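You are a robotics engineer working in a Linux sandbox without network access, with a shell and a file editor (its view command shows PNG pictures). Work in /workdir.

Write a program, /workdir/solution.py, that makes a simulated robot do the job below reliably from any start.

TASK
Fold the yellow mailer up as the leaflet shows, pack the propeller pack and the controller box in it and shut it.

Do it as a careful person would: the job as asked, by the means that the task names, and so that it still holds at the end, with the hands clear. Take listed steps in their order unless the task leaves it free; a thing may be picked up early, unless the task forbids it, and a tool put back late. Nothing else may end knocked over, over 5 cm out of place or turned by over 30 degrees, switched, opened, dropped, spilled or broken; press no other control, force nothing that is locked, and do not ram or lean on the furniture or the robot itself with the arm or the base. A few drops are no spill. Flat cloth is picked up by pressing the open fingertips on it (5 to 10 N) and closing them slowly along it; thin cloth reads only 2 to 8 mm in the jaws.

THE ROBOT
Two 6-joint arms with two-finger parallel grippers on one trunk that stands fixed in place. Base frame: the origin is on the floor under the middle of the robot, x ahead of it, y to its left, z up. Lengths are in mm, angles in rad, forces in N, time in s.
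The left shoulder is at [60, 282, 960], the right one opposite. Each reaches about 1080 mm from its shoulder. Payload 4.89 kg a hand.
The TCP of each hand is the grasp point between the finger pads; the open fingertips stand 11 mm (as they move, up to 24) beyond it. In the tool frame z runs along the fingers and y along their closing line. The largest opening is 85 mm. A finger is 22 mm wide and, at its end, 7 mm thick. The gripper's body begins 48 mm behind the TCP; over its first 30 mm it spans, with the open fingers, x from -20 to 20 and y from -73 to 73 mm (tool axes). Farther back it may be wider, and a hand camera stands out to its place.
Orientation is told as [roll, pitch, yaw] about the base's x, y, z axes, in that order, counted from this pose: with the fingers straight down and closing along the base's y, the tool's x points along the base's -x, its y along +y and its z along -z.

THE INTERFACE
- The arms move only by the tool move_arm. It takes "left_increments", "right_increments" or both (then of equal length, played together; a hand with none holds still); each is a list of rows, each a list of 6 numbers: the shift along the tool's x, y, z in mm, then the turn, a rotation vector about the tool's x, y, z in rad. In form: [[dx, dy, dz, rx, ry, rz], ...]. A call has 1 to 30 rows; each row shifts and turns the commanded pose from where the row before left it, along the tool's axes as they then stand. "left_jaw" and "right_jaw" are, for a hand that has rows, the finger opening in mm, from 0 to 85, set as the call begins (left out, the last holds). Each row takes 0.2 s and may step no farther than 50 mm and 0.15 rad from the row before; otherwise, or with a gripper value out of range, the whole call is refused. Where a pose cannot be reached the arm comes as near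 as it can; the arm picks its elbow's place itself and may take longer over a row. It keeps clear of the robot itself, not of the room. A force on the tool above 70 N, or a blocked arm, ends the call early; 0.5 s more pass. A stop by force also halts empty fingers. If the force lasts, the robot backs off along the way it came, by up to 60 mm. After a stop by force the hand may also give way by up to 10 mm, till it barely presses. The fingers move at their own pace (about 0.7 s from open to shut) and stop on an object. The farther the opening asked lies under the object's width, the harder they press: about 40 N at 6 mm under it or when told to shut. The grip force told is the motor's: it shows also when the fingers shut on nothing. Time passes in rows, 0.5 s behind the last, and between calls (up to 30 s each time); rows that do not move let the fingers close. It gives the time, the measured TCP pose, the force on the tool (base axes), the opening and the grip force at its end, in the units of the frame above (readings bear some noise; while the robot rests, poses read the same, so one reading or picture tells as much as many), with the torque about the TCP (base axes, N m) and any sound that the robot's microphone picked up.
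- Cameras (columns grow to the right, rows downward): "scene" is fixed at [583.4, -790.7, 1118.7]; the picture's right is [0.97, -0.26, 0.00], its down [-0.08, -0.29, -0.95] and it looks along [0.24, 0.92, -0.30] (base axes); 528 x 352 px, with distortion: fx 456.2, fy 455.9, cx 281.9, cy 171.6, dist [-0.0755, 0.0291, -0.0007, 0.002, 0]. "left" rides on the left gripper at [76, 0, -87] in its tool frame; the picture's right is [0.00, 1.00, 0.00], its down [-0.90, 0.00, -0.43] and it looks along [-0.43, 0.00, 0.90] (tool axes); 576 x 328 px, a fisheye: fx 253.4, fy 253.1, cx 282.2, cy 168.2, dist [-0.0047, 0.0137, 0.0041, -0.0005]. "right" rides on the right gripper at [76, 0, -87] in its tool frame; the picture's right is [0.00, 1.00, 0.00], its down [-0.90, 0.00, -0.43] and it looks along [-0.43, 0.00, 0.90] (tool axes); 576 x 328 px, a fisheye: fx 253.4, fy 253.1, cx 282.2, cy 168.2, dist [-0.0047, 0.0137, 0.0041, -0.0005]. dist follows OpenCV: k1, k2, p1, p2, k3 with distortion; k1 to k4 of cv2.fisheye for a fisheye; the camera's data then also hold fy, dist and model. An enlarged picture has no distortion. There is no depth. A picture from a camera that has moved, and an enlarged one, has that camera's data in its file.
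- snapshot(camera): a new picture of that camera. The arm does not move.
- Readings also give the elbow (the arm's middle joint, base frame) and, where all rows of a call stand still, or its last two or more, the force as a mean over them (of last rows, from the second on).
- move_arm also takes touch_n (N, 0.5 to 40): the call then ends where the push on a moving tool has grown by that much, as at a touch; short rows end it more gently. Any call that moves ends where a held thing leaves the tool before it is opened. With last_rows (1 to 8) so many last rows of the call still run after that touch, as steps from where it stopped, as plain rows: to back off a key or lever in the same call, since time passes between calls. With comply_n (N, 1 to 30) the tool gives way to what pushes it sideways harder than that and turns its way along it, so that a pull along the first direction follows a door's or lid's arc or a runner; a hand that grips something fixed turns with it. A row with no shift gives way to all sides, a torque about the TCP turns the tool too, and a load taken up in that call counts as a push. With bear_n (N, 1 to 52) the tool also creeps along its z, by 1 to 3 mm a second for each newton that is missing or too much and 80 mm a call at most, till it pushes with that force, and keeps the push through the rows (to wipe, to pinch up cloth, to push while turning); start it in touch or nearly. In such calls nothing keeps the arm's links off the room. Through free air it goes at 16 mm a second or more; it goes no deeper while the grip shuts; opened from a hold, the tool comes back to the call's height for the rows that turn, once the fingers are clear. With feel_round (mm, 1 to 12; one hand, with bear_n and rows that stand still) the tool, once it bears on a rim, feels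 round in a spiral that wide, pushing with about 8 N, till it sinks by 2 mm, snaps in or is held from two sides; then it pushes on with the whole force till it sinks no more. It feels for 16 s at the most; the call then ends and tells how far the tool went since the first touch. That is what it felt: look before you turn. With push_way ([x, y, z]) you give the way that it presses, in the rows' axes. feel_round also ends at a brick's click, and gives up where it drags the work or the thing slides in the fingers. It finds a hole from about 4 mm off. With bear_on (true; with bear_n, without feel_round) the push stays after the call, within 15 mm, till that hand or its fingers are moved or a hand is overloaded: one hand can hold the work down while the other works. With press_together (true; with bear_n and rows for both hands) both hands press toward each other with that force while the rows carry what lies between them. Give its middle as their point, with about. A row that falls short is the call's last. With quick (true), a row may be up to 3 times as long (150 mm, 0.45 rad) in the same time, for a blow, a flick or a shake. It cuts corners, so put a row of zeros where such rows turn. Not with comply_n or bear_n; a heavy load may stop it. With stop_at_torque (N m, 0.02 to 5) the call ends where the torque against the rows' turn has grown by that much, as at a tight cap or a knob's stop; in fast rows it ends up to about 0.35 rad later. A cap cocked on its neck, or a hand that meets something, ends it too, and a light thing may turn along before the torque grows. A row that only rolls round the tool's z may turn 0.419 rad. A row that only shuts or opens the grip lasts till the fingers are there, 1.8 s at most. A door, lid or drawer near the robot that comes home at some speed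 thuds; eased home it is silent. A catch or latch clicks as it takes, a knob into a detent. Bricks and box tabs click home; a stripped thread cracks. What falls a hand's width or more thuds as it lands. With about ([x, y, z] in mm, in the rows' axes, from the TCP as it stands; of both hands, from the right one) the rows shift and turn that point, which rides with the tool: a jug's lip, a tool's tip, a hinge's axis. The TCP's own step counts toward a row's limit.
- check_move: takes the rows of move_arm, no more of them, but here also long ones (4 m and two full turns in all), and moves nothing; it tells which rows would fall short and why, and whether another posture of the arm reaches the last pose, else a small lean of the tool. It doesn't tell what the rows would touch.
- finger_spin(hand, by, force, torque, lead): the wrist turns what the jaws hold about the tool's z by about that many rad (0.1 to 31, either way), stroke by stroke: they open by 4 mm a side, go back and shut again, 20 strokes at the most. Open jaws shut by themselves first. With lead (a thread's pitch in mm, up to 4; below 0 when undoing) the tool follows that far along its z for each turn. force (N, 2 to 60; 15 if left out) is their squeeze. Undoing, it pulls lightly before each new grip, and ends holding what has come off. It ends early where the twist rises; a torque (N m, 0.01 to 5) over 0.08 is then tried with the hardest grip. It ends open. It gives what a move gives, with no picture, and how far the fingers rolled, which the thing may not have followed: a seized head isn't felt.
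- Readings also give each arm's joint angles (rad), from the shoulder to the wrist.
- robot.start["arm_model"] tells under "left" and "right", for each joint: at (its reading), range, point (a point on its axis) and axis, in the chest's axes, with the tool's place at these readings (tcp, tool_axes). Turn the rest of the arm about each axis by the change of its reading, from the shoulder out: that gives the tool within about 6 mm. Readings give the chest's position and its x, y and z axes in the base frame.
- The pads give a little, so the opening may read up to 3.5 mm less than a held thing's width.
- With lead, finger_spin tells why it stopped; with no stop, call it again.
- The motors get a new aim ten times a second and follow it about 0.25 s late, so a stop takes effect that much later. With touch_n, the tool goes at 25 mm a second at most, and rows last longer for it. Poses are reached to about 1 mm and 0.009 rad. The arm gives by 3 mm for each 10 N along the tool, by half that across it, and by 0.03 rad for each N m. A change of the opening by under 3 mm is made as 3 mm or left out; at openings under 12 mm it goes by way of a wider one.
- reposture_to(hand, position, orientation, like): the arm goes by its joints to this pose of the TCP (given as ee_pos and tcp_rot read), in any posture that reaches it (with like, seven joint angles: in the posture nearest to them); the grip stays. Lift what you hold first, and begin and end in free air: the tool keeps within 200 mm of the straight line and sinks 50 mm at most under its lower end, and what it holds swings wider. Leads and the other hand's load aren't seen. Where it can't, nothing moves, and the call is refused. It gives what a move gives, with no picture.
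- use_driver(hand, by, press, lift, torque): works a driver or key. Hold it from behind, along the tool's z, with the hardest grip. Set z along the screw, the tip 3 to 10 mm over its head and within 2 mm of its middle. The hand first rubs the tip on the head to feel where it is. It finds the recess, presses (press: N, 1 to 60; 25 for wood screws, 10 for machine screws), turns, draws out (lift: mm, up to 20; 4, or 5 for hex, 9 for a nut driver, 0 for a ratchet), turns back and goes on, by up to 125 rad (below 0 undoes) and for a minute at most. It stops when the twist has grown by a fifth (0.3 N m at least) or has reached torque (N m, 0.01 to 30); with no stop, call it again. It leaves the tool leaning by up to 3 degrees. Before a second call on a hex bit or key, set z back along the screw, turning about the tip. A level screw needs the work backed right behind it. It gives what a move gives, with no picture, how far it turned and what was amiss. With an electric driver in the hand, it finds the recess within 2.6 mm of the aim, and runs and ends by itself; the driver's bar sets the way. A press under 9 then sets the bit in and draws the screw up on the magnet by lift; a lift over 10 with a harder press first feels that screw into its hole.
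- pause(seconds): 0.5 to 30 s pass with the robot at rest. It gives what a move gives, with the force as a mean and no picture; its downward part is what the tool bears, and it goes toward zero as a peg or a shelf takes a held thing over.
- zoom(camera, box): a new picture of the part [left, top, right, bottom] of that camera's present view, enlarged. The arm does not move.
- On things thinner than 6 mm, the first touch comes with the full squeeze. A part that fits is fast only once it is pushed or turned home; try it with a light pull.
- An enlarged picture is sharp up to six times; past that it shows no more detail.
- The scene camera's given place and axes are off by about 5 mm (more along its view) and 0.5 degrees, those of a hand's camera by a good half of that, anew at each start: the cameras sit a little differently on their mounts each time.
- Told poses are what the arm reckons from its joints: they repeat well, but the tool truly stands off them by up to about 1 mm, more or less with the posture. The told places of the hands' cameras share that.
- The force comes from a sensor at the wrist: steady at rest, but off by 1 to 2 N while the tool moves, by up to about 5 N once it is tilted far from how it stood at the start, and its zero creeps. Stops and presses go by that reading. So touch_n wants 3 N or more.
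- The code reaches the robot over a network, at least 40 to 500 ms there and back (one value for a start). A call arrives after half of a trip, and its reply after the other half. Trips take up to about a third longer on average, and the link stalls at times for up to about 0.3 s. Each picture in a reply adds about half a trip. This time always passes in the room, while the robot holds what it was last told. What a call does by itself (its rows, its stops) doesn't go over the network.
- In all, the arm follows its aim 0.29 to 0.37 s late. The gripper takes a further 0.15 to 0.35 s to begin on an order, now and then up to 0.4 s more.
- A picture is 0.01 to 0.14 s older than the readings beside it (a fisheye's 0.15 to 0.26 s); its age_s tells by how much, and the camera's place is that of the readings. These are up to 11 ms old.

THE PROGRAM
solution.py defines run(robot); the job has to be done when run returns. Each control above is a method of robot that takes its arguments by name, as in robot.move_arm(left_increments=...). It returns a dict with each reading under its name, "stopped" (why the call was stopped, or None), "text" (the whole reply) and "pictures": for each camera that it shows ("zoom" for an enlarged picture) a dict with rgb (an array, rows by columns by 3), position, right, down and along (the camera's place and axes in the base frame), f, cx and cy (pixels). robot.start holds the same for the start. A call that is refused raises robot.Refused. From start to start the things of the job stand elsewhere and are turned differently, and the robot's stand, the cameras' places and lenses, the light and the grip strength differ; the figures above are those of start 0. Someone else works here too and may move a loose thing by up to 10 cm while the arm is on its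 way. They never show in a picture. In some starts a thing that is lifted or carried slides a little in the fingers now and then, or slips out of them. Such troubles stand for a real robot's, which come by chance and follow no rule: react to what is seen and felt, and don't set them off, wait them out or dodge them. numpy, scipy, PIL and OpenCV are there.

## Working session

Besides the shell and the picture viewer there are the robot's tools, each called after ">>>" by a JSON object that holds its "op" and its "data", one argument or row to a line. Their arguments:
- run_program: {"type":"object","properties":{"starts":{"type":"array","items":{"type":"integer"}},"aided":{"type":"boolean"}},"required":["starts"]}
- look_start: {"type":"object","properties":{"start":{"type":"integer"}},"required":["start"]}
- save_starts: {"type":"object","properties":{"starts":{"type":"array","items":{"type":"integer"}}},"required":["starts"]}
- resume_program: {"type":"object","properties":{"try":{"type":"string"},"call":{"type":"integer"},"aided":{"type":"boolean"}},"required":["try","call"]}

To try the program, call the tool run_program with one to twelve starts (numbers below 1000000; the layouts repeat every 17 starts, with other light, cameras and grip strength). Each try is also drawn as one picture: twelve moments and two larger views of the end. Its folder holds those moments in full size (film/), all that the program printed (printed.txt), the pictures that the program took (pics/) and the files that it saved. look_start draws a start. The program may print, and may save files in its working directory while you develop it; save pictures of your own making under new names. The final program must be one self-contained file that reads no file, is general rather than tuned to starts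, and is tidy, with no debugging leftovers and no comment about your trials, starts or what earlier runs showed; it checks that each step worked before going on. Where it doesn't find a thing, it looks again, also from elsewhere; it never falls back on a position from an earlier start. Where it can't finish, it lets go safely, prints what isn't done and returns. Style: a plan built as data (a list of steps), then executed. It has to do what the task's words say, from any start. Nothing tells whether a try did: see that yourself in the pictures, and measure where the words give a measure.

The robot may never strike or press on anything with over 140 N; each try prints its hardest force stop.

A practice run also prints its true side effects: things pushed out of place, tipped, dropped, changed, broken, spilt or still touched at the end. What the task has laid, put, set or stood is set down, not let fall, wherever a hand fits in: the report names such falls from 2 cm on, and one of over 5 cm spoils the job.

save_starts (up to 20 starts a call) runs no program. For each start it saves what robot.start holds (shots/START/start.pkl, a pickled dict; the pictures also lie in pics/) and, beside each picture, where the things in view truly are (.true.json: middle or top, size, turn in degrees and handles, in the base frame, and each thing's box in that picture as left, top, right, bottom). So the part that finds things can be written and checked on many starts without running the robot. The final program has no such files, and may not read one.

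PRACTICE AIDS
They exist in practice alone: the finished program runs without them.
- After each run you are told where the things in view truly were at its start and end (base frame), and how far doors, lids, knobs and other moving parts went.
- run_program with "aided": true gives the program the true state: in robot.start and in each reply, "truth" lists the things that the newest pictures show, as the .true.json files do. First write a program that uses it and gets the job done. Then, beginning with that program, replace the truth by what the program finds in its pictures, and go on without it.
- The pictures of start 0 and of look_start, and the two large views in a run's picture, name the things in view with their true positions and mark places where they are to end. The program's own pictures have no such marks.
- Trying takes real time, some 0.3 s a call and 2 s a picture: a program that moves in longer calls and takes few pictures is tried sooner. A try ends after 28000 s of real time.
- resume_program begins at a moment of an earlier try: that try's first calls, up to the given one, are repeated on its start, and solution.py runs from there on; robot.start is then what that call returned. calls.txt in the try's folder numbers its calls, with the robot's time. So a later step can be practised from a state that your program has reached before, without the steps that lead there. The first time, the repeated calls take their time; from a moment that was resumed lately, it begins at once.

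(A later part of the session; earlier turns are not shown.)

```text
truly, at the start (base frame, mm): yellow mailer middle [789.0, 75.0, 752.0], turned -107.0 degrees; propeller pack middle [1000.0, 315.0, 758.0], turned 56.0 degrees; yellow mailer inside top [793.0, 73.0, 753.0], turned -107.0 degrees; controller box middle [814.0, -266.0, 759.0], turned -113.0 degrees; yellow mailer left front ear middle [743.0, 201.0, 752.0], turned to -0.0 degrees (shut 90.0, open 0.0); yellow mailer left inner wall middle [845.0, 255.0, 752.0], turned to -0.0 degrees (shut 90.0, open 0.0); yellow mailer left wall top middle [835.0, 222.0, 752.0], turned to -0.0 degrees (shut 90.0, open 0.0); yellow mailer left outer wall middle [825.0, 189.0, 752.0], turned to 0.0 degrees (shut 90.0, open 0.0); yellow mailer front wall middle [710.0, 99.0, 752.0], turned to -0.0 degrees (shut 90.0, open 0.0); yellow mailer right front ear middle [679.0, -4.0, 752.0], turned to -0.0 degrees (shut 90.0, open 0.0); yellow mailer right inner wall middle [733.0, -106.0, 752.0], turned to -0.0 degrees (shut 90.0, open 0.0); yellow mailer left back ear middle [899.0, 153.0, 752.0], turned to -0.0 degrees (shut 90.0, open 0.0); yellow mailer right wall top middle [743.0, -73.0, 752.0], turned to -0.0 degrees (shut 90.0, open 0.0); yellow mailer right outer wall middle [754.0, -40.0, 752.0], turned to 0.0 degrees (shut 90.0, open 0.0); yellow mailer back wall middle [869.0, 50.0, 752.0], turned to -0.0 degrees (shut 90.0, open 0.0); yellow mailer right back ear middle [835.0, -52.0, 752.0], turned to -0.0 degrees (shut 90.0, open 0.0)
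truly, at the end (base frame, mm): yellow mailer middle [729.0, -9.0, 751.0], turned -88.0 degrees; propeller pack middle [724.0, -7.0, 779.0], turned -89.0 degrees; yellow mailer inside top [733.0, -9.0, 753.0], turned -88.0 degrees; controller box middle [733.0, -10.0, 762.0], turned -177.0 degrees; yellow mailer right wall top middle [732.0, -94.0, 815.0], turned to 88.9 degrees (shut 90.0, open 0.0); yellow mailer right lid wing middle [733.0, -86.0, 789.0], turned to 90.0 degrees (shut 90.0, open 0.0); yellow mailer right outer wall middle [732.0, -98.0, 783.0], turned to 89.6 degrees (shut 90.0, open 0.0); yellow mailer right inner wall middle [732.0, -91.0, 784.0], turned to 90.4 degrees (shut 90.0, open 0.0); yellow mailer lid middle [729.0, -9.0, 812.0], turned to 91.4 degrees (shut 90.0, open 0.0); yellow mailer front wall middle [677.0, -11.0, 783.0], turned to 89.2 degrees (shut 90.0, open 0.0); yellow mailer left wall top middle [726.0, 76.0, 814.0], turned to 92.2 degrees (shut 90.0, open 0.0); yellow mailer tuck flap middle [680.0, -11.0, 782.0], turned to 88.2 degrees (shut 90.0, open 0.0)
truly, parts that move: yellow mailer left front ear turns from 90 (shut) to 0 (open) degrees: -0 at the start, -22.8 to 161.8 on the way, 89.4 at the end; yellow mailer left inner wall turns from 90 (shut) to 0 (open) degrees: -0 at the start, -0 to 109.9 on the way, 87.1 at the end; yellow mailer left wall top turns from 90 (shut) to 0 (open) degrees: -0 at the start, -0 to 99.6 on the way, 92.2 at the end; yellow mailer left outer wall turns from 90 (shut) to 0 (open) degrees: 0 at the start, 0 to 90.4 on the way, 89.6 at the end; yellow mailer front wall turns from 90 (shut) to 0 (open) degrees: -0 at the start, -2.5 to 144.6 on the way, 89.2 at the end; yellow mailer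 right front ear turns from 90 (shut) to 0 (open) degrees: -0 at the start, -22.8 to 167.5 on the way, 89.4 at the end; yellow mailer right inner wall turns from 90 (shut) to 0 (open) degrees: -0 at the start, -0 to 110 on the way, 90.4 at the end; yellow mailer left back ear turns from 90 (shut) to 0 (open) degrees: -0 at the start, -66.1 to 154 on the way, 89.5 at the end
Trouble with 'pack the controller box': stopped in row 6 (right hand): the held thing left the tool; the commanded pose is now the measured one
The mailer is packed and shut.

start 310: the program ran to its end; ended at 1058 s after 357 calls; force stops 0; side effects: none; picture: runs/075_start310/film.png
truly, at the start (base frame, mm): yellow mailer middle [805.0, -47.0, 752.0], turned 29.0 degrees; propeller pack middle [788.0, 425.0, 758.0], turned 176.0 degrees; yellow mailer inside top [803.0, -43.0, 753.0], turned 29.0 degrees; controller box middle [818.0, -273.0, 759.0], turned -76.0 degrees; yellow mailer tuck flap middle [687.0, 165.0, 751.0], turned to 0.0 degrees (shut 90.0, open 0.0); yellow mailer lid middle [725.0, 97.0, 752.0], turned to -0.0 degrees (shut 90.0, open 0.0); yellow plug middle [715.0, -460.0, 756.0], turned 0.0 degrees; red plug middle [651.0, -452.0, 757.0], turned 0.0 degrees; yellow mailer left lid wing middle [638.0, 48.0, 752.0], turned to -0.0 degrees (shut 90.0, open 0.0); yellow mailer right lid wing middle [813.0, 145.0, 752.0], turned to -0.0 degrees (shut 90.0, open 0.0); yellow mailer left front ear middle [750.0, -170.0, 752.0], turned to -0.0 degrees (shut 90.0, open 0.0); yellow mailer left inner wall middle [640.0, -138.0, 752.0], turned to -0.0 degrees (shut 90.0, open 0.0); yellow mailer left wall top middle [669.0, -122.0, 752.0], turned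 to -0.0 degrees (shut 90.0, open 0.0); yellow mailer left outer wall middle [700.0, -105.0, 752.0], turned to 0.0 degrees (shut 90.0, open 0.0); yellow mailer back wall middle [764.0, 26.0, 752.0], turned to -0.0 degrees (shut 90.0, open 0.0); yellow mailer front wall middle [845.0, -119.0, 752.0], turned to -0.0 degrees (shut 90.0, open 0.0)
truly, at the end (base frame, mm): yellow mailer middle [679.0, -7.0, 751.0], turned -90.0 degrees; propeller pack middle [674.0, -7.0, 779.0], turned 89.0 degrees; yellow mailer inside top [683.0, -7.0, 753.0], turned -90.0 degrees; controller box middle [681.0, -8.0, 762.0], turned 1.0 degrees; yellow mailer right wall top middle [679.0, -93.0, 814.0], turned to 93.2 degrees (shut 90.0, open 0.0); yellow mailer right lid wing middle [681.0, -84.0, 789.0], turned to 91.7 degrees (shut 90.0, open 0.0); yellow mailer right outer wall middle [679.0, -96.0, 783.0], turned to 89.6 degrees (shut 90.0, open 0.0); yellow mailer right inner wall middle [679.0, -89.0, 783.0], turned to 86.1 degrees (shut 90.0, open 0.0); yellow mailer lid middle [679.0, -7.0, 812.0], turned to 91.4 degrees (shut 90.0, open 0.0); yellow mailer left wall top middle [678.0, 78.0, 814.0], turned to 93.0 degrees (shut 90.0, open 0.0); yellow mailer front wall middle [627.0, -8.0, 783.0], turned to 89.3 degrees (shut 90.0, open 0.0); yellow mailer tuck flap middle [630.0, -8.0, 782.0], turned to 88.5 degrees (shut 90.0, open 0.0)
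truly, parts that move: yellow mailer tuck flap turns from 90 (shut) to 0 (open) degrees: 0 at the start, -0.1 to 155.8 on the way, 88.5 at the end; yellow mailer lid turns from 90 (shut) to 0 (open) degrees: -0 at the start, -49.7 to 91.5 on the way, 91.4 at the end; yellow mailer left lid wing turns from 90 (shut) to 0 (open) degrees: -0 at the start, -0 to 159.5 on the way, 89.5 at the end; yellow mailer right lid wing turns from 90 (shut) to 0 (open) degrees: -0 at the start, -0 to 162.2 on the way, 91.7 at the end; yellow mailer left front ear turns from 90 (shut) to 0 (open) degrees: -0 at the start, -26.2 to 160.3 on the way, 89.4 at the end; yellow mailer left inner wall turns from 90 (shut) to 0 (open) degrees: -0 at the start, -0 to 109.9 on the way, 86.3 at the end; yellow mailer left wall top turns from 90 (shut) to 0 (open) degrees: -0 at the start, -0 to 99.4 on the way, 93 at the end; yellow mailer left outer wall turns from 90 (shut) to 0 (open) degrees: 0 at the start, 0 to 90.5 on the way, 89.6 at the end
The mailer is packed and shut.

start 311: the program ran to its end; ended at 897 s after 332 calls; force stops 0; side effects: none; picture: runs/075_start311/film.png
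truly, at the start (base frame, mm): yellow mailer middle [747.0, -32.0, 751.0], turned -101.0 degrees; propeller pack middle [825.0, 320.0, 758.0], turned 44.0 degrees; yellow mailer inside top [751.0, -33.0, 753.0], turned -101.0 degrees; controller box middle [760.0, -348.0, 759.0], turned -101.0 degrees; yellow mailer left front ear middle [688.0, 89.0, 751.0], turned to -0.0 degrees (shut 90.0, open 0.0); yellow mailer left inner wall middle [784.0, 153.0, 751.0], turned to -0.0 degrees (shut 90.0, open 0.0); yellow mailer left wall top middle [777.0, 119.0, 751.0], turned to -0.0 degrees (shut 90.0, open 0.0); yellow mailer right inner wall middle [709.0, -218.0, 751.0], turned to -0.0 degrees (shut 90.0, open 0.0); yellow mailer right front ear middle [645.0, -122.0, 751.0], turned to -0.0 degrees (shut 90.0, open 0.0); yellow mailer left outer wall middle [770.0, 85.0, 751.0], turned to -0.0 degrees (shut 90.0, open 0.0); yellow mailer right wall top middle [716.0, -184.0, 751.0], turned to -0.0 degrees (shut 90.0, open 0.0); yellow mailer right outer wall middle [723.0, -150.0, 751.0], turned to -0.0 degrees (shut 90.0, open 0.0); yellow mailer front wall middle [666.0, -16.0, 751.0], turned to 0.0 degrees (shut 90.0, open 0.0); yellow mailer left back ear middle [848.0, 57.0, 751.0], turned to 0.0 degrees (shut 90.0, open 0.0); yellow mailer right back ear middle [805.0, -154.0, 751.0], turned to 0.0 degrees (shut 90.0, open 0.0); red plug middle [651.0, -503.0, 757.0], turned 0.0 degrees
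truly, at the end (base frame, mm): yellow mailer middle [684.0, -6.0, 751.0], turned -89.0 degrees; propeller pack middle [680.0, -6.0, 779.0], turned -90.0 degrees; yellow mailer inside top [688.0, -6.0, 753.0], turned -89.0 degrees; controller box middle [689.0, -5.0, 762.0], turned -179.0 degrees; yellow mailer right wall top middle [686.0, -91.0, 814.0], turned to 93.1 degrees (shut 90.0, open 0.0); yellow mailer right lid wing middle [687.0, -83.0, 789.0], turned to 90.1 degrees (shut 90.0, open 0.0); yellow mailer right outer wall middle [686.0, -94.0, 783.0], turned to 89.6 degrees (shut 90.0, open 0.0); yellow mailer right inner wall middle [686.0, -87.0, 783.0], turned to 86.3 degrees (shut 90.0, open 0.0); yellow mailer lid middle [684.0, -6.0, 812.0], turned to 91.4 degrees (shut 90.0, open 0.0); yellow mailer left wall top middle [682.0, 79.0, 814.0], turned to 93.2 degrees (shut 90.0, open 0.0); yellow mailer front wall middle [632.0, -7.0, 783.0], turned to 89.2 degrees (shut 90.0, open 0.0); yellow mailer tuck flap middle [635.0, -7.0, 782.0], turned to 88.2 degrees (shut 90.0, open 0.0)
truly, parts that move: yellow mailer left front ear turns from 90 (shut) to 0 (open) degrees: -0 at the start, -24.7 to 159.6 on the way, 89.4 at the end; yellow mailer left inner wall turns from 90 (shut) to 0 (open) degrees: -0 at the start, -0 to 108.4 on the way, 86.1 at the end; yellow mailer left wall top turns from 90 (shut) to 0 (open) degrees: -0 at the start, -0 to 99.6 on the way, 93.2 at the end; yellow mailer right inner wall turns from 90 (shut) to 0 (open) degrees: -0 at the start, -0 to 108.5 on the way, 86.3 at the end; yellow mailer right front ear turns from 90 (shut) to 0 (open) degrees: -0 at the start, -24.7 to 165.4 on the way, 89.4 at the end; yellow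 mailer left outer wall turns from 90 (shut) to 0 (open) degrees: -0 at the start, -0 to 90.4 on the way, 89.6 at the end; yellow mailer right wall top turns from 90 (shut) to 0 (open) degrees: -0 at the start, -0 to 96.4 on the way, 93.1 at the end; yellow mailer right outer wall turns from 90 (shut) to 0 (open) degrees: -0 at the start, -0 to 90.5 on the way, 89.6 at the end
The mailer is packed and shut.

start 312: the program ran to its end; ended at 884 s after 349 calls; force stops 0; side effects: none; picture: runs/075_start312/film.png
truly, at the start (base frame, mm): yellow mailer middle [828.0, 77.0, 752.0], turned 33.0 degrees; propeller pack middle [877.0, 488.0, 758.0], turned -85.0 degrees; yellow mailer inside top [826.0, 81.0, 753.0], turned 33.0 degrees; controller box middle [870.0, -183.0, 759.0], turned 52.0 degrees; yellow mailer left inner wall middle [670.0, -26.0, 752.0], turned to -0.0 degrees (shut 90.0, open 0.0); yellow mailer left wall top middle [699.0, -8.0, 752.0], turned to -0.0 degrees (shut 90.0, open 0.0); yellow mailer tuck flap middle [696.0, 280.0, 751.0], turned to 0.0 degrees (shut 90.0, open 0.0); yellow mailer left front ear middle [783.0, -50.0, 752.0], turned to -0.0 degrees (shut 90.0, open 0.0); yellow mailer left outer wall middle [728.0, 12.0, 752.0], turned to 0.0 degrees (shut 90.0, open 0.0); red plug middle [701.0, -402.0, 757.0], turned 0.0 degrees; yellow mailer lid middle [738.0, 215.0, 752.0], turned to -0.0 degrees (shut 90.0, open 0.0); yellow plug middle [765.0, -410.0, 756.0], turned 0.0 degrees; yellow mailer left lid wing middle [655.0, 160.0, 752.0], turned to -0.0 degrees (shut 90.0, open 0.0); yellow mailer left back ear middle [694.0, 87.0, 752.0], turned to -0.0 degrees (shut 90.0, open 0.0); yellow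 mailer right lid wing middle [822.0, 270.0, 752.0], turned to -0.0 degrees (shut 90.0, open 0.0); yellow mailer front wall middle [874.0, 8.0, 752.0], turned to -0.0 degrees (shut 90.0, open 0.0)
truly, at the end (base frame, mm): yellow mailer middle [741.0, -12.0, 751.0], turned -92.0 degrees; propeller pack middle [737.0, -11.0, 779.0], turned 88.0 degrees; yellow mailer inside top [745.0, -12.0, 753.0], turned -92.0 degrees; controller box middle [745.0, -15.0, 762.0], turned -1.0 degrees; yellow mailer right wall top middle [739.0, -97.0, 814.0], turned to 91.0 degrees (shut 90.0, open 0.0); yellow mailer right lid wing middle [741.0, -89.0, 789.0], turned to 89.0 degrees (shut 90.0, open 0.0); yellow mailer right outer wall middle [739.0, -101.0, 783.0], turned to 89.6 degrees (shut 90.0, open 0.0); yellow mailer right inner wall middle [739.0, -93.0, 784.0], turned to 88.3 degrees (shut 90.0, open 0.0); yellow mailer lid middle [742.0, -12.0, 812.0], turned to 91.5 degrees (shut 90.0, open 0.0); yellow mailer front wall middle [689.0, -11.0, 783.0], turned to 89.2 degrees (shut 90.0, open 0.0); yellow mailer tuck flap middle [692.0, -11.0, 782.0], turned to 88.1 degrees (shut 90.0, open 0.0); yellow mailer left wall top middle [744.0, 73.0, 814.0], turned to 92.8 degrees (shut 90.0, open 0.0)
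truly, parts that move: yellow mailer left inner wall turns from 90 (shut) to 0 (open) degrees: -0 at the start, -0 to 109.6 on the way, 86.6 at the end; yellow mailer left wall top turns from 90 (shut) to 0 (open) degrees: -0 at the start, -0 to 99.3 on the way, 92.8 at the end; yellow mailer tuck flap turns from 90 (shut) to 0 (open) degrees: 0 at the start, 0 to 155.7 on the way, 88.1 at the end; yellow mailer left front ear turns from 90 (shut) to 0 (open) degrees: -0 at the start, -23.3 to 167.1 on the way, 89.4 at the end; yellow mailer left outer wall turns from 90 (shut) to 0 (open) degrees: 0 at the start, 0 to 90.4 on the way, 89.6 at the end; yellow mailer lid turns from 90 (shut) to 0 (open) degrees: -0 at the start, -48.8 to 91.5 on the way, 91.5 at the end; yellow mailer left lid wing turns from 90 (shut) to 0 (open) degrees: -0 at the start, -0 to 155.7 on the way, 89 at the end; yellow mailer left back ear turns from 90 (shut) to 0 (open) degrees: -0 at the start, -61.1 to 157.9 on the way, 89.5 at the end
The mailer is packed and shut.

start 313: the program ran to its end; ended at 884 s after 353 calls; force stops 0; side effects: none; picture: runs/075_start313/film.png
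truly, at the start (base frame, mm): yellow mailer middle [768.0, 114.0, 752.0], turned -76.0 degrees; propeller pack middle [759.0, 360.0, 760.0], turned -38.0 degrees; yellow mailer inside top [772.0, 115.0, 753.0], turned -76.0 degrees; controller box middle [951.0, -176.0, 759.0], turned -127.0 degrees; yellow mailer left inner wall middle [723.0, 297.0, 751.0], turned to 0.0 degrees (shut 90.0, open 0.0); yellow mailer left wall top middle [731.0, 264.0, 751.0], turned to -0.0 degrees (shut 90.0, open 0.0); yellow mailer left front ear middle [663.0, 199.0, 752.0], turned to -0.0 degrees (shut 90.0, open 0.0); yellow mailer left outer wall middle [739.0, 230.0, 751.0], turned to -0.0 degrees (shut 90.0, open 0.0); yellow mailer right front ear middle [715.0, -10.0, 752.0], turned to -0.0 degrees (shut 90.0, open 0.0); yellow mailer left back ear middle [821.0, 238.0, 751.0], turned to 0.0 degrees (shut 90.0, open 0.0); yellow mailer right inner wall middle [814.0, -69.0, 751.0], turned to 0.0 degrees (shut 90.0, open 0.0); yellow mailer right wall top middle [805.0, -36.0, 751.0], turned to 0.0 degrees (shut 90.0, open 0.0); red plug middle [651.0, -453.0, 757.0], turned 0.0 degrees; yellow mailer front wall middle [688.0, 94.0, 752.0], turned to -0.0 degrees (shut 90.0, open 0.0); yellow mailer right outer wall middle [797.0, -3.0, 751.0], turned to -0.0 degrees (shut 90.0, open 0.0); yellow plug middle [714.0, -460.0, 756.0], turned 0.0 degrees
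truly, at the end (base frame, mm): yellow mailer middle [685.0, -11.0, 751.0], turned -92.0 degrees; propeller pack middle [681.0, -11.0, 779.0], turned -93.0 degrees; yellow mailer inside top [689.0, -11.0, 753.0], turned -92.0 degrees; controller box middle [690.0, -12.0, 762.0], turned 178.0 degrees; yellow mailer right wall top middle [682.0, -96.0, 814.0], turned to 92.8 degrees (shut 90.0, open 0.0); yellow mailer right lid wing middle [684.0, -87.0, 789.0], turned to 90.9 degrees (shut 90.0, open 0.0); yellow mailer right outer wall middle [682.0, -99.0, 783.0], turned to 89.6 degrees (shut 90.0, open 0.0); yellow mailer right inner wall middle [682.0, -92.0, 784.0], turned to 86.6 degrees (shut 90.0, open 0.0); yellow mailer lid middle [686.0, -11.0, 812.0], turned to 91.4 degrees (shut 90.0, open 0.0); yellow mailer left wall top middle [688.0, 75.0, 814.0], turned to 91.7 degrees (shut 90.0, open 0.0); yellow mailer front wall middle [634.0, -9.0, 783.0], turned to 89.3 degrees (shut 90.0, open 0.0); yellow mailer tuck flap middle [637.0, -9.0, 782.0], turned to 88.2 degrees (shut 90.0, open 0.0)
truly, parts that move: yellow mailer left inner wall turns from 90 (shut) to 0 (open) degrees: 0 at the start, 0 to 109.7 on the way, 87.6 at the end; yellow mailer left wall top turns from 90 (shut) to 0 (open) degrees: -0 at the start, -0 to 99.5 on the way, 91.7 at the end; yellow mailer left front ear turns from 90 (shut) to 0 (open) degrees: -0 at the start, -23.4 to 161.9 on the way, 89.4 at the end; yellow mailer left outer wall turns from 90 (shut) to 0 (open) degrees: -0 at the start, -0 to 90.4 on the way, 89.6 at the end; yellow mailer right front ear turns from 90 (shut) to 0 (open) degrees: -0 at the start, -23.4 to 166.6 on the way, 89.4 at the end; yellow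 mailer left back ear turns from 90 (shut) to 0 (open) degrees: 0 at the start, -59.2 to 156 on the way, 89.5 at the end; yellow mailer right inner wall turns from 90 (shut) to 0 (open) degrees: 0 at the start, 0 to 109.2 on the way, 86.6 at the end; yellow mailer right wall top turns from 90 (shut) to 0 (open) degrees: 0 at the start, 0 to 99.3 on the way, 92.8 at the end
Trouble with 'move the propeller pack out of the way': stopped in row 5 (left hand): the held thing left the tool; the commanded pose is now the measured one
The mailer is packed and shut.

start 314: the program ran to its end; ended at 853 s after 330 calls; force stops 0; side effects: none; picture: runs/075_start314/film.png
truly, at the start (base frame, mm): yellow mailer middle [721.0, 57.0, 751.0], turned -77.0 degrees; propeller pack middle [772.0, 348.0, 758.0], turned -11.0 degrees; yellow mailer inside top [725.0, 58.0, 753.0], turned -77.0 degrees; controller box middle [910.0, -124.0, 759.0], turned -168.0 degrees; yellow mailer right front ear middle [666.0, -66.0, 751.0], turned to -0.0 degrees (shut 90.0, open 0.0); yellow mailer front wall middle [640.0, 38.0, 751.0], turned to 0.0 degrees (shut 90.0, open 0.0); yellow mailer right inner wall middle [764.0, -127.0, 751.0], turned to -0.0 degrees (shut 90.0, open 0.0); yellow mailer right wall top middle [756.0, -94.0, 751.0], turned to -0.0 degrees (shut 90.0, open 0.0); yellow mailer right outer wall middle [748.0, -60.0, 751.0], turned to -0.0 degrees (shut 90.0, open 0.0); yellow mailer left inner wall middle [678.0, 241.0, 751.0], turned to -0.0 degrees (shut 90.0, open 0.0); red plug middle [651.0, -403.0, 757.0], turned 0.0 degrees; yellow mailer left wall top middle [686.0, 208.0, 751.0], turned to -0.0 degrees (shut 90.0, open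 0.0); yellow mailer left front ear middle [617.0, 143.0, 751.0], turned to -0.0 degrees (shut 90.0, open 0.0); yellow mailer left outer wall middle [694.0, 174.0, 751.0], turned to -0.0 degrees (shut 90.0, open 0.0); yellow plug middle [714.0, -410.0, 756.0], turned 0.0 degrees; yellow mailer left back ear middle [776.0, 180.0, 751.0], turned to 0.0 degrees (shut 90.0, open 0.0)
truly, at the end (base frame, mm): yellow mailer middle [678.0, -11.0, 751.0], turned -92.0 degrees; propeller pack middle [673.0, -12.0, 779.0], turned -93.0 degrees; yellow mailer inside top [682.0, -11.0, 753.0], turned -92.0 degrees; controller box middle [682.0, -13.0, 762.0], turned 179.0 degrees; yellow mailer right wall top middle [675.0, -96.0, 814.0], turned to 91.7 degrees (shut 90.0, open 0.0); yellow mailer right lid wing middle [677.0, -88.0, 789.0], turned to 91.0 degrees (shut 90.0, open 0.0); yellow mailer right outer wall middle [675.0, -100.0, 783.0], turned to 89.6 degrees (shut 90.0, open 0.0); yellow mailer right inner wall middle [675.0, -93.0, 784.0], turned to 87.7 degrees (shut 90.0, open 0.0); yellow mailer lid middle [678.0, -11.0, 812.0], turned to 91.4 degrees (shut 90.0, open 0.0); yellow mailer left wall top middle [680.0, 74.0, 814.0], turned to 91.0 degrees (shut 90.0, open 0.0); yellow mailer front wall middle [626.0, -10.0, 783.0], turned to 89.2 degrees (shut 90.0, open 0.0); yellow mailer tuck flap middle [629.0, -10.0, 782.0], turned to 88.3 degrees (shut 90.0, open 0.0)
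truly, parts that move: yellow mailer right front ear turns from 90 (shut) to 0 (open) degrees: -0 at the start, -21.9 to 163.5 on the way, 89.4 at the end; yellow mailer front wall turns from 90 (shut) to 0 (open) degrees: 0 at the start, -2.5 to 144.3 on the way, 89.2 at the end; yellow mailer right inner wall turns from 90 (shut) to 0 (open) degrees: -0 at the start, -0 to 109.8 on the way, 87.7 at the end; yellow mailer right wall top turns from 90 (shut) to 0 (open) degrees: -0 at the start, -0 to 99.5 on the way, 91.7 at the end; yellow mailer right outer wall turns from 90 (shut) to 0 (open) degrees: -0 at the start, -0 to 90.4 on the way, 89.6 at the end; yellow mailer left inner wall turns from 90 (shut) to 0 (open) degrees: -0 at the start, -0 to 109.7 on the way, 88.4 at the end; yellow mailer left wall top turns from 90 (shut) to 0 (open) degrees: -0 at the start, -0 to 99.5 on the way, 91 at the end; yellow mailer left front ear turns from 90 (shut) to 0 (open) degrees: -0 at the start, -21.9 to 163.5 on the way, 89.4 at the end
The mailer is packed and shut.

start 315: the program ran to its end; ended at 854 s after 330 calls; force stops 0; side effects: none; picture: runs/075_start315/film.png
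truly, at the start (base frame, mm): yellow mailer middle [738.0, -72.0, 752.0], turned -106.0 degrees; propeller pack middle [775.0, 363.0, 758.0], turned 57.0 degrees; yellow mailer inside top [742.0, -73.0, 753.0], turned -106.0 degrees; controller box middle [945.0, -361.0, 759.0], turned -73.0 degrees; yellow mailer left front ear middle [688.0, 54.0, 752.0], turned to -0.0 degrees (shut 90.0, open 0.0); yellow mailer left inner wall middle [789.0, 110.0, 752.0], turned to -0.0 degrees (shut 90.0, open 0.0); yellow mailer left wall top middle [780.0, 78.0, 752.0], turned to -0.0 degrees (shut 90.0, open 0.0); yellow mailer left outer wall middle [770.0, 44.0, 752.0], turned to 0.0 degrees (shut 90.0, open 0.0); red plug middle [651.0, -503.0, 757.0], turned 0.0 degrees; yellow mailer front wall middle [658.0, -49.0, 752.0], turned to -0.0 degrees (shut 90.0, open 0.0); yellow plug middle [714.0, -510.0, 756.0], turned 0.0 degrees; yellow mailer left back ear middle [845.0, 10.0, 752.0], turned to -0.0 degrees (shut 90.0, open 0.0)
truly, at the end (base frame, mm): yellow mailer middle [684.0, -6.0, 751.0], turned -87.0 degrees; propeller pack middle [679.0, -3.0, 779.0], turned -88.0 degrees; yellow mailer inside top [688.0, -5.0, 753.0], turned -87.0 degrees; controller box middle [690.0, -6.0, 762.0], turned 4.0 degrees; yellow mailer right wall top middle [688.0, -91.0, 814.0], turned to 93.1 degrees (shut 90.0, open 0.0); yellow mailer right lid wing middle [689.0, -82.0, 789.0], turned to 90.1 degrees (shut 90.0, open 0.0); yellow mailer right outer wall middle [688.0, -94.0, 783.0], turned to 89.6 degrees (shut 90.0, open 0.0); yellow mailer right inner wall middle [688.0, -87.0, 783.0], turned to 86.2 degrees (shut 90.0, open 0.0); yellow mailer lid middle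 [684.0, -6.0, 812.0], turned to 91.3 degrees (shut 90.0, open 0.0); yellow mailer left wall top middle [680.0, 80.0, 814.0], turned to 93.5 degrees (shut 90.0, open 0.0); yellow mailer front wall middle [632.0, -8.0, 783.0], turned to 89.2 degrees (shut 90.0, open 0.0); yellow mailer tuck flap middle [635.0, -8.0, 782.0], turned to 88.3 degrees (shut 90.0, open 0.0)
truly, parts that move: yellow mailer left front ear turns from 90 (shut) to 0 (open) degrees: -0 at the start, -25.8 to 162.1 on the way, 89.4 at the end; yellow mailer left inner wall turns from 90 (shut) to 0 (open) degrees: -0 at the start, -0 to 102.1 on the way, 85.8 at the end; yellow mailer left wall top turns from 90 (shut) to 0 (open) degrees: -0 at the start, -0 to 99.5 on the way, 93.5 at the end; yellow mailer left outer wall turns from 90 (shut) to 0 (open) degrees: 0 at the start, 0 to 90.4 on the way, 89.6 at the end; yellow mailer front wall turns from 90 (shut) to 0 (open) degrees: -0 at the start, -2.7 to 145.7 on the way, 89.2 at the end; yellow mailer left back ear turns from 90 (shut) to 0 (open) degrees: -0 at the start, -56.2 to 155.5 on the way, 89.5 at the end; yellow mailer right front ear turns from 90 (shut) to 0 (open) degrees: -0 at the start, -25.8 to 158.8 on the way, 89.4 at the end; yellow mailer right wall top turns from 90 (shut) to 0 (open) degrees: -0 at the start, -0 to 98 on the way, 93.1 at the end
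The mailer is packed and shut.

start 316: the program ran to its end; ended at 956 s after 341 calls; force stops 0; side effects: none; picture: runs/075_start316/film.png
truly, at the start (base frame, mm): yellow mailer middle [784.0, 176.0, 752.0], turned 28.0 degrees; propeller pack middle [828.0, 486.0, 758.0], turned 144.0 degrees; yellow mailer inside top [783.0, 180.0, 753.0], turned 28.0 degrees; controller box middle [808.0, -61.0, 759.0], turned -132.0 degrees; yellow mailer tuck flap middle [671.0, 390.0, 751.0], turned to 0.0 degrees (shut 90.0, open 0.0); yellow mailer left lid wing middle [619.0, 275.0, 752.0], turned to -0.0 degrees (shut 90.0, open 0.0); yellow mailer lid middle [707.0, 322.0, 752.0], turned to -0.0 degrees (shut 90.0, open 0.0); yellow mailer right lid wing middle [796.0, 369.0, 752.0], turned to -0.0 degrees (shut 90.0, open 0.0); yellow mailer left back ear middle [651.0, 198.0, 752.0], turned to -0.0 degrees (shut 90.0, open 0.0); yellow mailer back wall middle [746.0, 250.0, 752.0], turned to -0.0 degrees (shut 90.0, open 0.0); yellow mailer left inner wall middle [618.0, 88.0, 752.0], turned to -0.0 degrees (shut 90.0, open 0.0); red plug middle [651.0, -353.0, 757.0], turned 0.0 degrees; yellow mailer left wall top middle [648.0, 104.0, 752.0], turned to -0.0 degrees (shut 90.0, open 0.0); yellow mailer right back ear middle [841.0, 299.0, 752.0], turned to -0.0 degrees (shut 90.0, open 0.0); yellow mailer left front ear middle [728.0, 54.0, 752.0], turned to -0.0 degrees (shut 90.0, open 0.0); yellow plug middle [714.0, -360.0, 756.0], turned 0.0 degrees
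truly, at the end (base frame, mm): yellow mailer middle [689.0, -12.0, 751.0], turned -90.0 degrees; propeller pack middle [685.0, -10.0, 779.0], turned 89.0 degrees; yellow mailer inside top [693.0, -12.0, 753.0], turned -90.0 degrees; controller box middle [694.0, -13.0, 762.0], turned -179.0 degrees; yellow mailer right wall top middle [689.0, -98.0, 814.0], turned to 91.6 degrees (shut 90.0, open 0.0); yellow mailer right lid wing middle [690.0, -89.0, 790.0], turned to 90.7 degrees (shut 90.0, open 0.0); yellow mailer right outer wall middle [689.0, -101.0, 783.0], turned to 89.6 degrees (shut 90.0, open 0.0); yellow mailer right inner wall middle [689.0, -94.0, 784.0], turned to 87.8 degrees (shut 90.0, open 0.0); yellow mailer lid middle [689.0, -12.0, 813.0], turned to 90.9 degrees (shut 90.0, open 0.0); yellow mailer left wall top middle [689.0, 73.0, 814.0], turned to 93.1 degrees (shut 90.0, open 0.0); yellow mailer front wall middle [637.0, -12.0, 783.0], turned to 89.2 degrees (shut 90.0, open 0.0); yellow mailer tuck flap middle [640.0, -12.0, 783.0], turned to 88.7 degrees (shut 90.0, open 0.0); red plug middle [651.0, -353.0, 757.0], turned 0.0 degrees
truly, parts that move: yellow mailer tuck flap turns from 90 (shut) to 0 (open) degrees: 0 at the start, 0 to 158 on the way, 88.7 at the end; yellow mailer left lid wing turns from 90 (shut) to 0 (open) degrees: -0 at the start, -0 to 156.4 on the way, 89 at the end; yellow mailer lid turns from 90 (shut) to 0 (open) degrees: -0 at the start, -49.7 to 91.5 on the way, 90.9 at the end; yellow mailer right lid wing turns from 90 (shut) to 0 (open) degrees: -0 at the start, -0 to 161.9 on the way, 90.7 at the end; yellow mailer left back ear turns from 90 (shut) to 0 (open) degrees: -0 at the start, -63.2 to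 156.6 on the way, 89.5 at the end; yellow mailer back wall turns from 90 (shut) to 0 (open) degrees: -0 at the start, -0.1 to 156.4 on the way, 91.1 at the end; yellow mailer left inner wall turns from 90 (shut) to 0 (open) degrees: -0 at the start, -0 to 109 on the way, 86.2 at the end; yellow mailer left wall top turns from 90 (shut) to 0 (open) degrees: -0 at the start, -0 to 99.6 on the way, 93.1 at the end
The mailer is packed and shut.

start 317: the program ran to its end; ended at 894 s after 328 calls; force stops 0; side effects: none; picture: runs/075_start317/film.png
truly, at the start (base frame, mm): yellow mailer middle [746.0, 37.0, 751.0], turned -102.0 degrees; propeller pack middle [776.0, 390.0, 758.0], turned 93.0 degrees; yellow mailer inside top [750.0, 36.0, 753.0], turned -102.0 degrees; controller box middle [761.0, -263.0, 759.0], turned -169.0 degrees; yellow mailer right inner wall middle [709.0, -148.0, 751.0], turned to -0.0 degrees (shut 90.0, open 0.0); yellow mailer right front ear middle [645.0, -52.0, 751.0], turned to -0.0 degrees (shut 90.0, open 0.0); yellow mailer right wall top middle [715.0, -115.0, 751.0], turned to -0.0 degrees (shut 90.0, open 0.0); yellow mailer right outer wall middle [722.0, -81.0, 751.0], turned to -0.0 degrees (shut 90.0, open 0.0); yellow mailer left front ear middle [688.0, 158.0, 751.0], turned to -0.0 degrees (shut 90.0, open 0.0); yellow mailer left inner wall middle [784.0, 222.0, 751.0], turned to -0.0 degrees (shut 90.0, open 0.0); yellow mailer right back ear middle [805.0, -85.0, 751.0], turned to 0.0 degrees (shut 90.0, open 0.0); red plug middle [651.0, -453.0, 757.0], turned 0.0 degrees; yellow mailer front wall middle [665.0, 53.0, 751.0], turned to 0.0 degrees (shut 90.0, open 0.0); yellow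 mailer left wall top middle [777.0, 189.0, 751.0], turned to -0.0 degrees (shut 90.0, open 0.0); yellow mailer left outer wall middle [770.0, 154.0, 751.0], turned to -0.0 degrees (shut 90.0, open 0.0); yellow plug middle [714.0, -460.0, 756.0], turned 0.0 degrees
truly, at the end (base frame, mm): yellow mailer middle [681.0, -14.0, 751.0], turned -89.0 degrees; propeller pack middle [678.0, -13.0, 779.0], turned -89.0 degrees; yellow mailer inside top [685.0, -14.0, 753.0], turned -89.0 degrees; controller box middle [685.0, -14.0, 762.0], turned -178.0 degrees; yellow mailer right wall top middle [683.0, -99.0, 814.0], turned to 92.3 degrees (shut 90.0, open 0.0); yellow mailer right lid wing middle [684.0, -91.0, 789.0], turned to 90.7 degrees (shut 90.0, open 0.0); yellow mailer right outer wall middle [683.0, -103.0, 783.0], turned to 89.6 degrees (shut 90.0, open 0.0); yellow mailer right inner wall middle [682.0, -95.0, 784.0], turned to 87.1 degrees (shut 90.0, open 0.0); yellow mailer lid middle [682.0, -14.0, 812.0], turned to 91.4 degrees (shut 90.0, open 0.0); yellow mailer front wall middle [630.0, -15.0, 783.0], turned to 89.2 degrees (shut 90.0, open 0.0); yellow mailer tuck flap middle [633.0, -15.0, 782.0], turned to 88.2 degrees (shut 90.0, open 0.0); yellow mailer left wall top middle [680.0, 71.0, 815.0], turned to 88.6 degrees (shut 90.0, open 0.0)
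truly, parts that move: yellow mailer right inner wall turns from 90 (shut) to 0 (open) degrees: -0 at the start, -0 to 109.3 on the way, 87.1 at the end; yellow mailer right front ear turns from 90 (shut) to 0 (open) degrees: -0 at the start, -22.7 to 163 on the way, 89.4 at the end; yellow mailer right wall top turns from 90 (shut) to 0 (open) degrees: -0 at the start, -0 to 99.3 on the way, 92.3 at the end; yellow mailer right outer wall turns from 90 (shut) to 0 (open) degrees: -0 at the start, -0 to 90.4 on the way, 89.6 at the end; yellow mailer left front ear turns from 90 (shut) to 0 (open) degrees: -0 at the start, -22.7 to 161.2 on the way, 89.4 at the end; yellow mailer left inner wall turns from 90 (shut) to 0 (open) degrees: -0 at the start, -0 to 110.2 on the way, 90.7 at the end; yellow mailer right back ear turns from 90 (shut) to 0 (open) degrees: 0 at the start, -61.8 to 156.4 on the way, 89.5 at the end; yellow mailer front wall turns from 90 (shut) to 0 (open) degrees: 0 at the start, -2.7 to 144.6 on the way, 89.2 at the end
The mailer is packed and shut.
```

View /workdir/runs/075_start307/film.png

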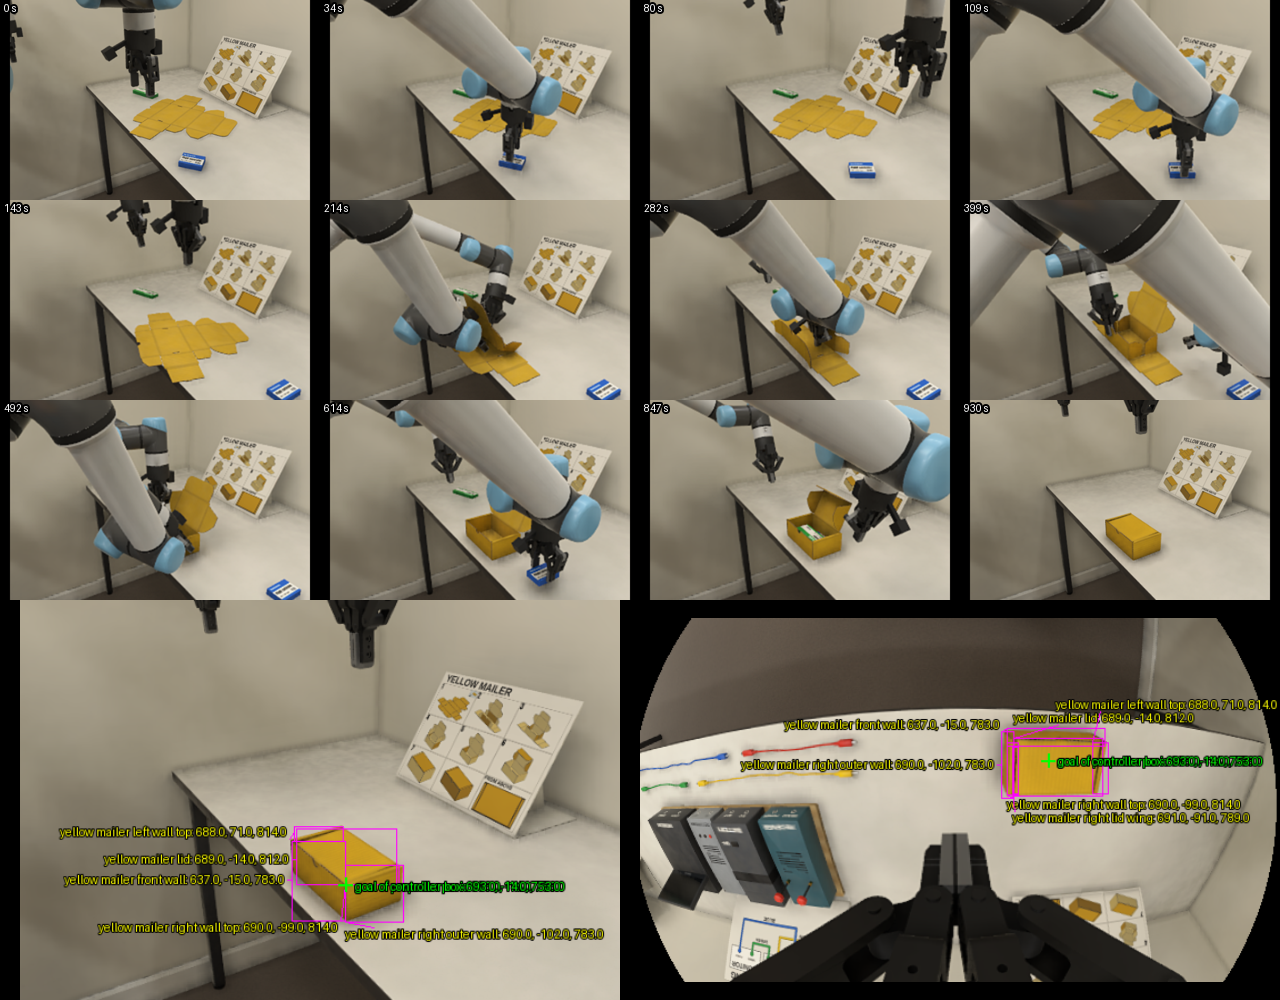

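```bash
cd /workdir; ls runs/075_start307 runs/075_start307/film
```

```text
runs/075_start307:
calls.txt
film
film.png
pics
printed.txt
solution.py

runs/075_start307/film:
00_0s.png
01_34s.png
02_80s.png
03_109s.png
04_143s.png
05_214s.png
06_282s.png
07_399s.png
08_492s.png
09_614s.png
10_847s.png
11_930s.png
```

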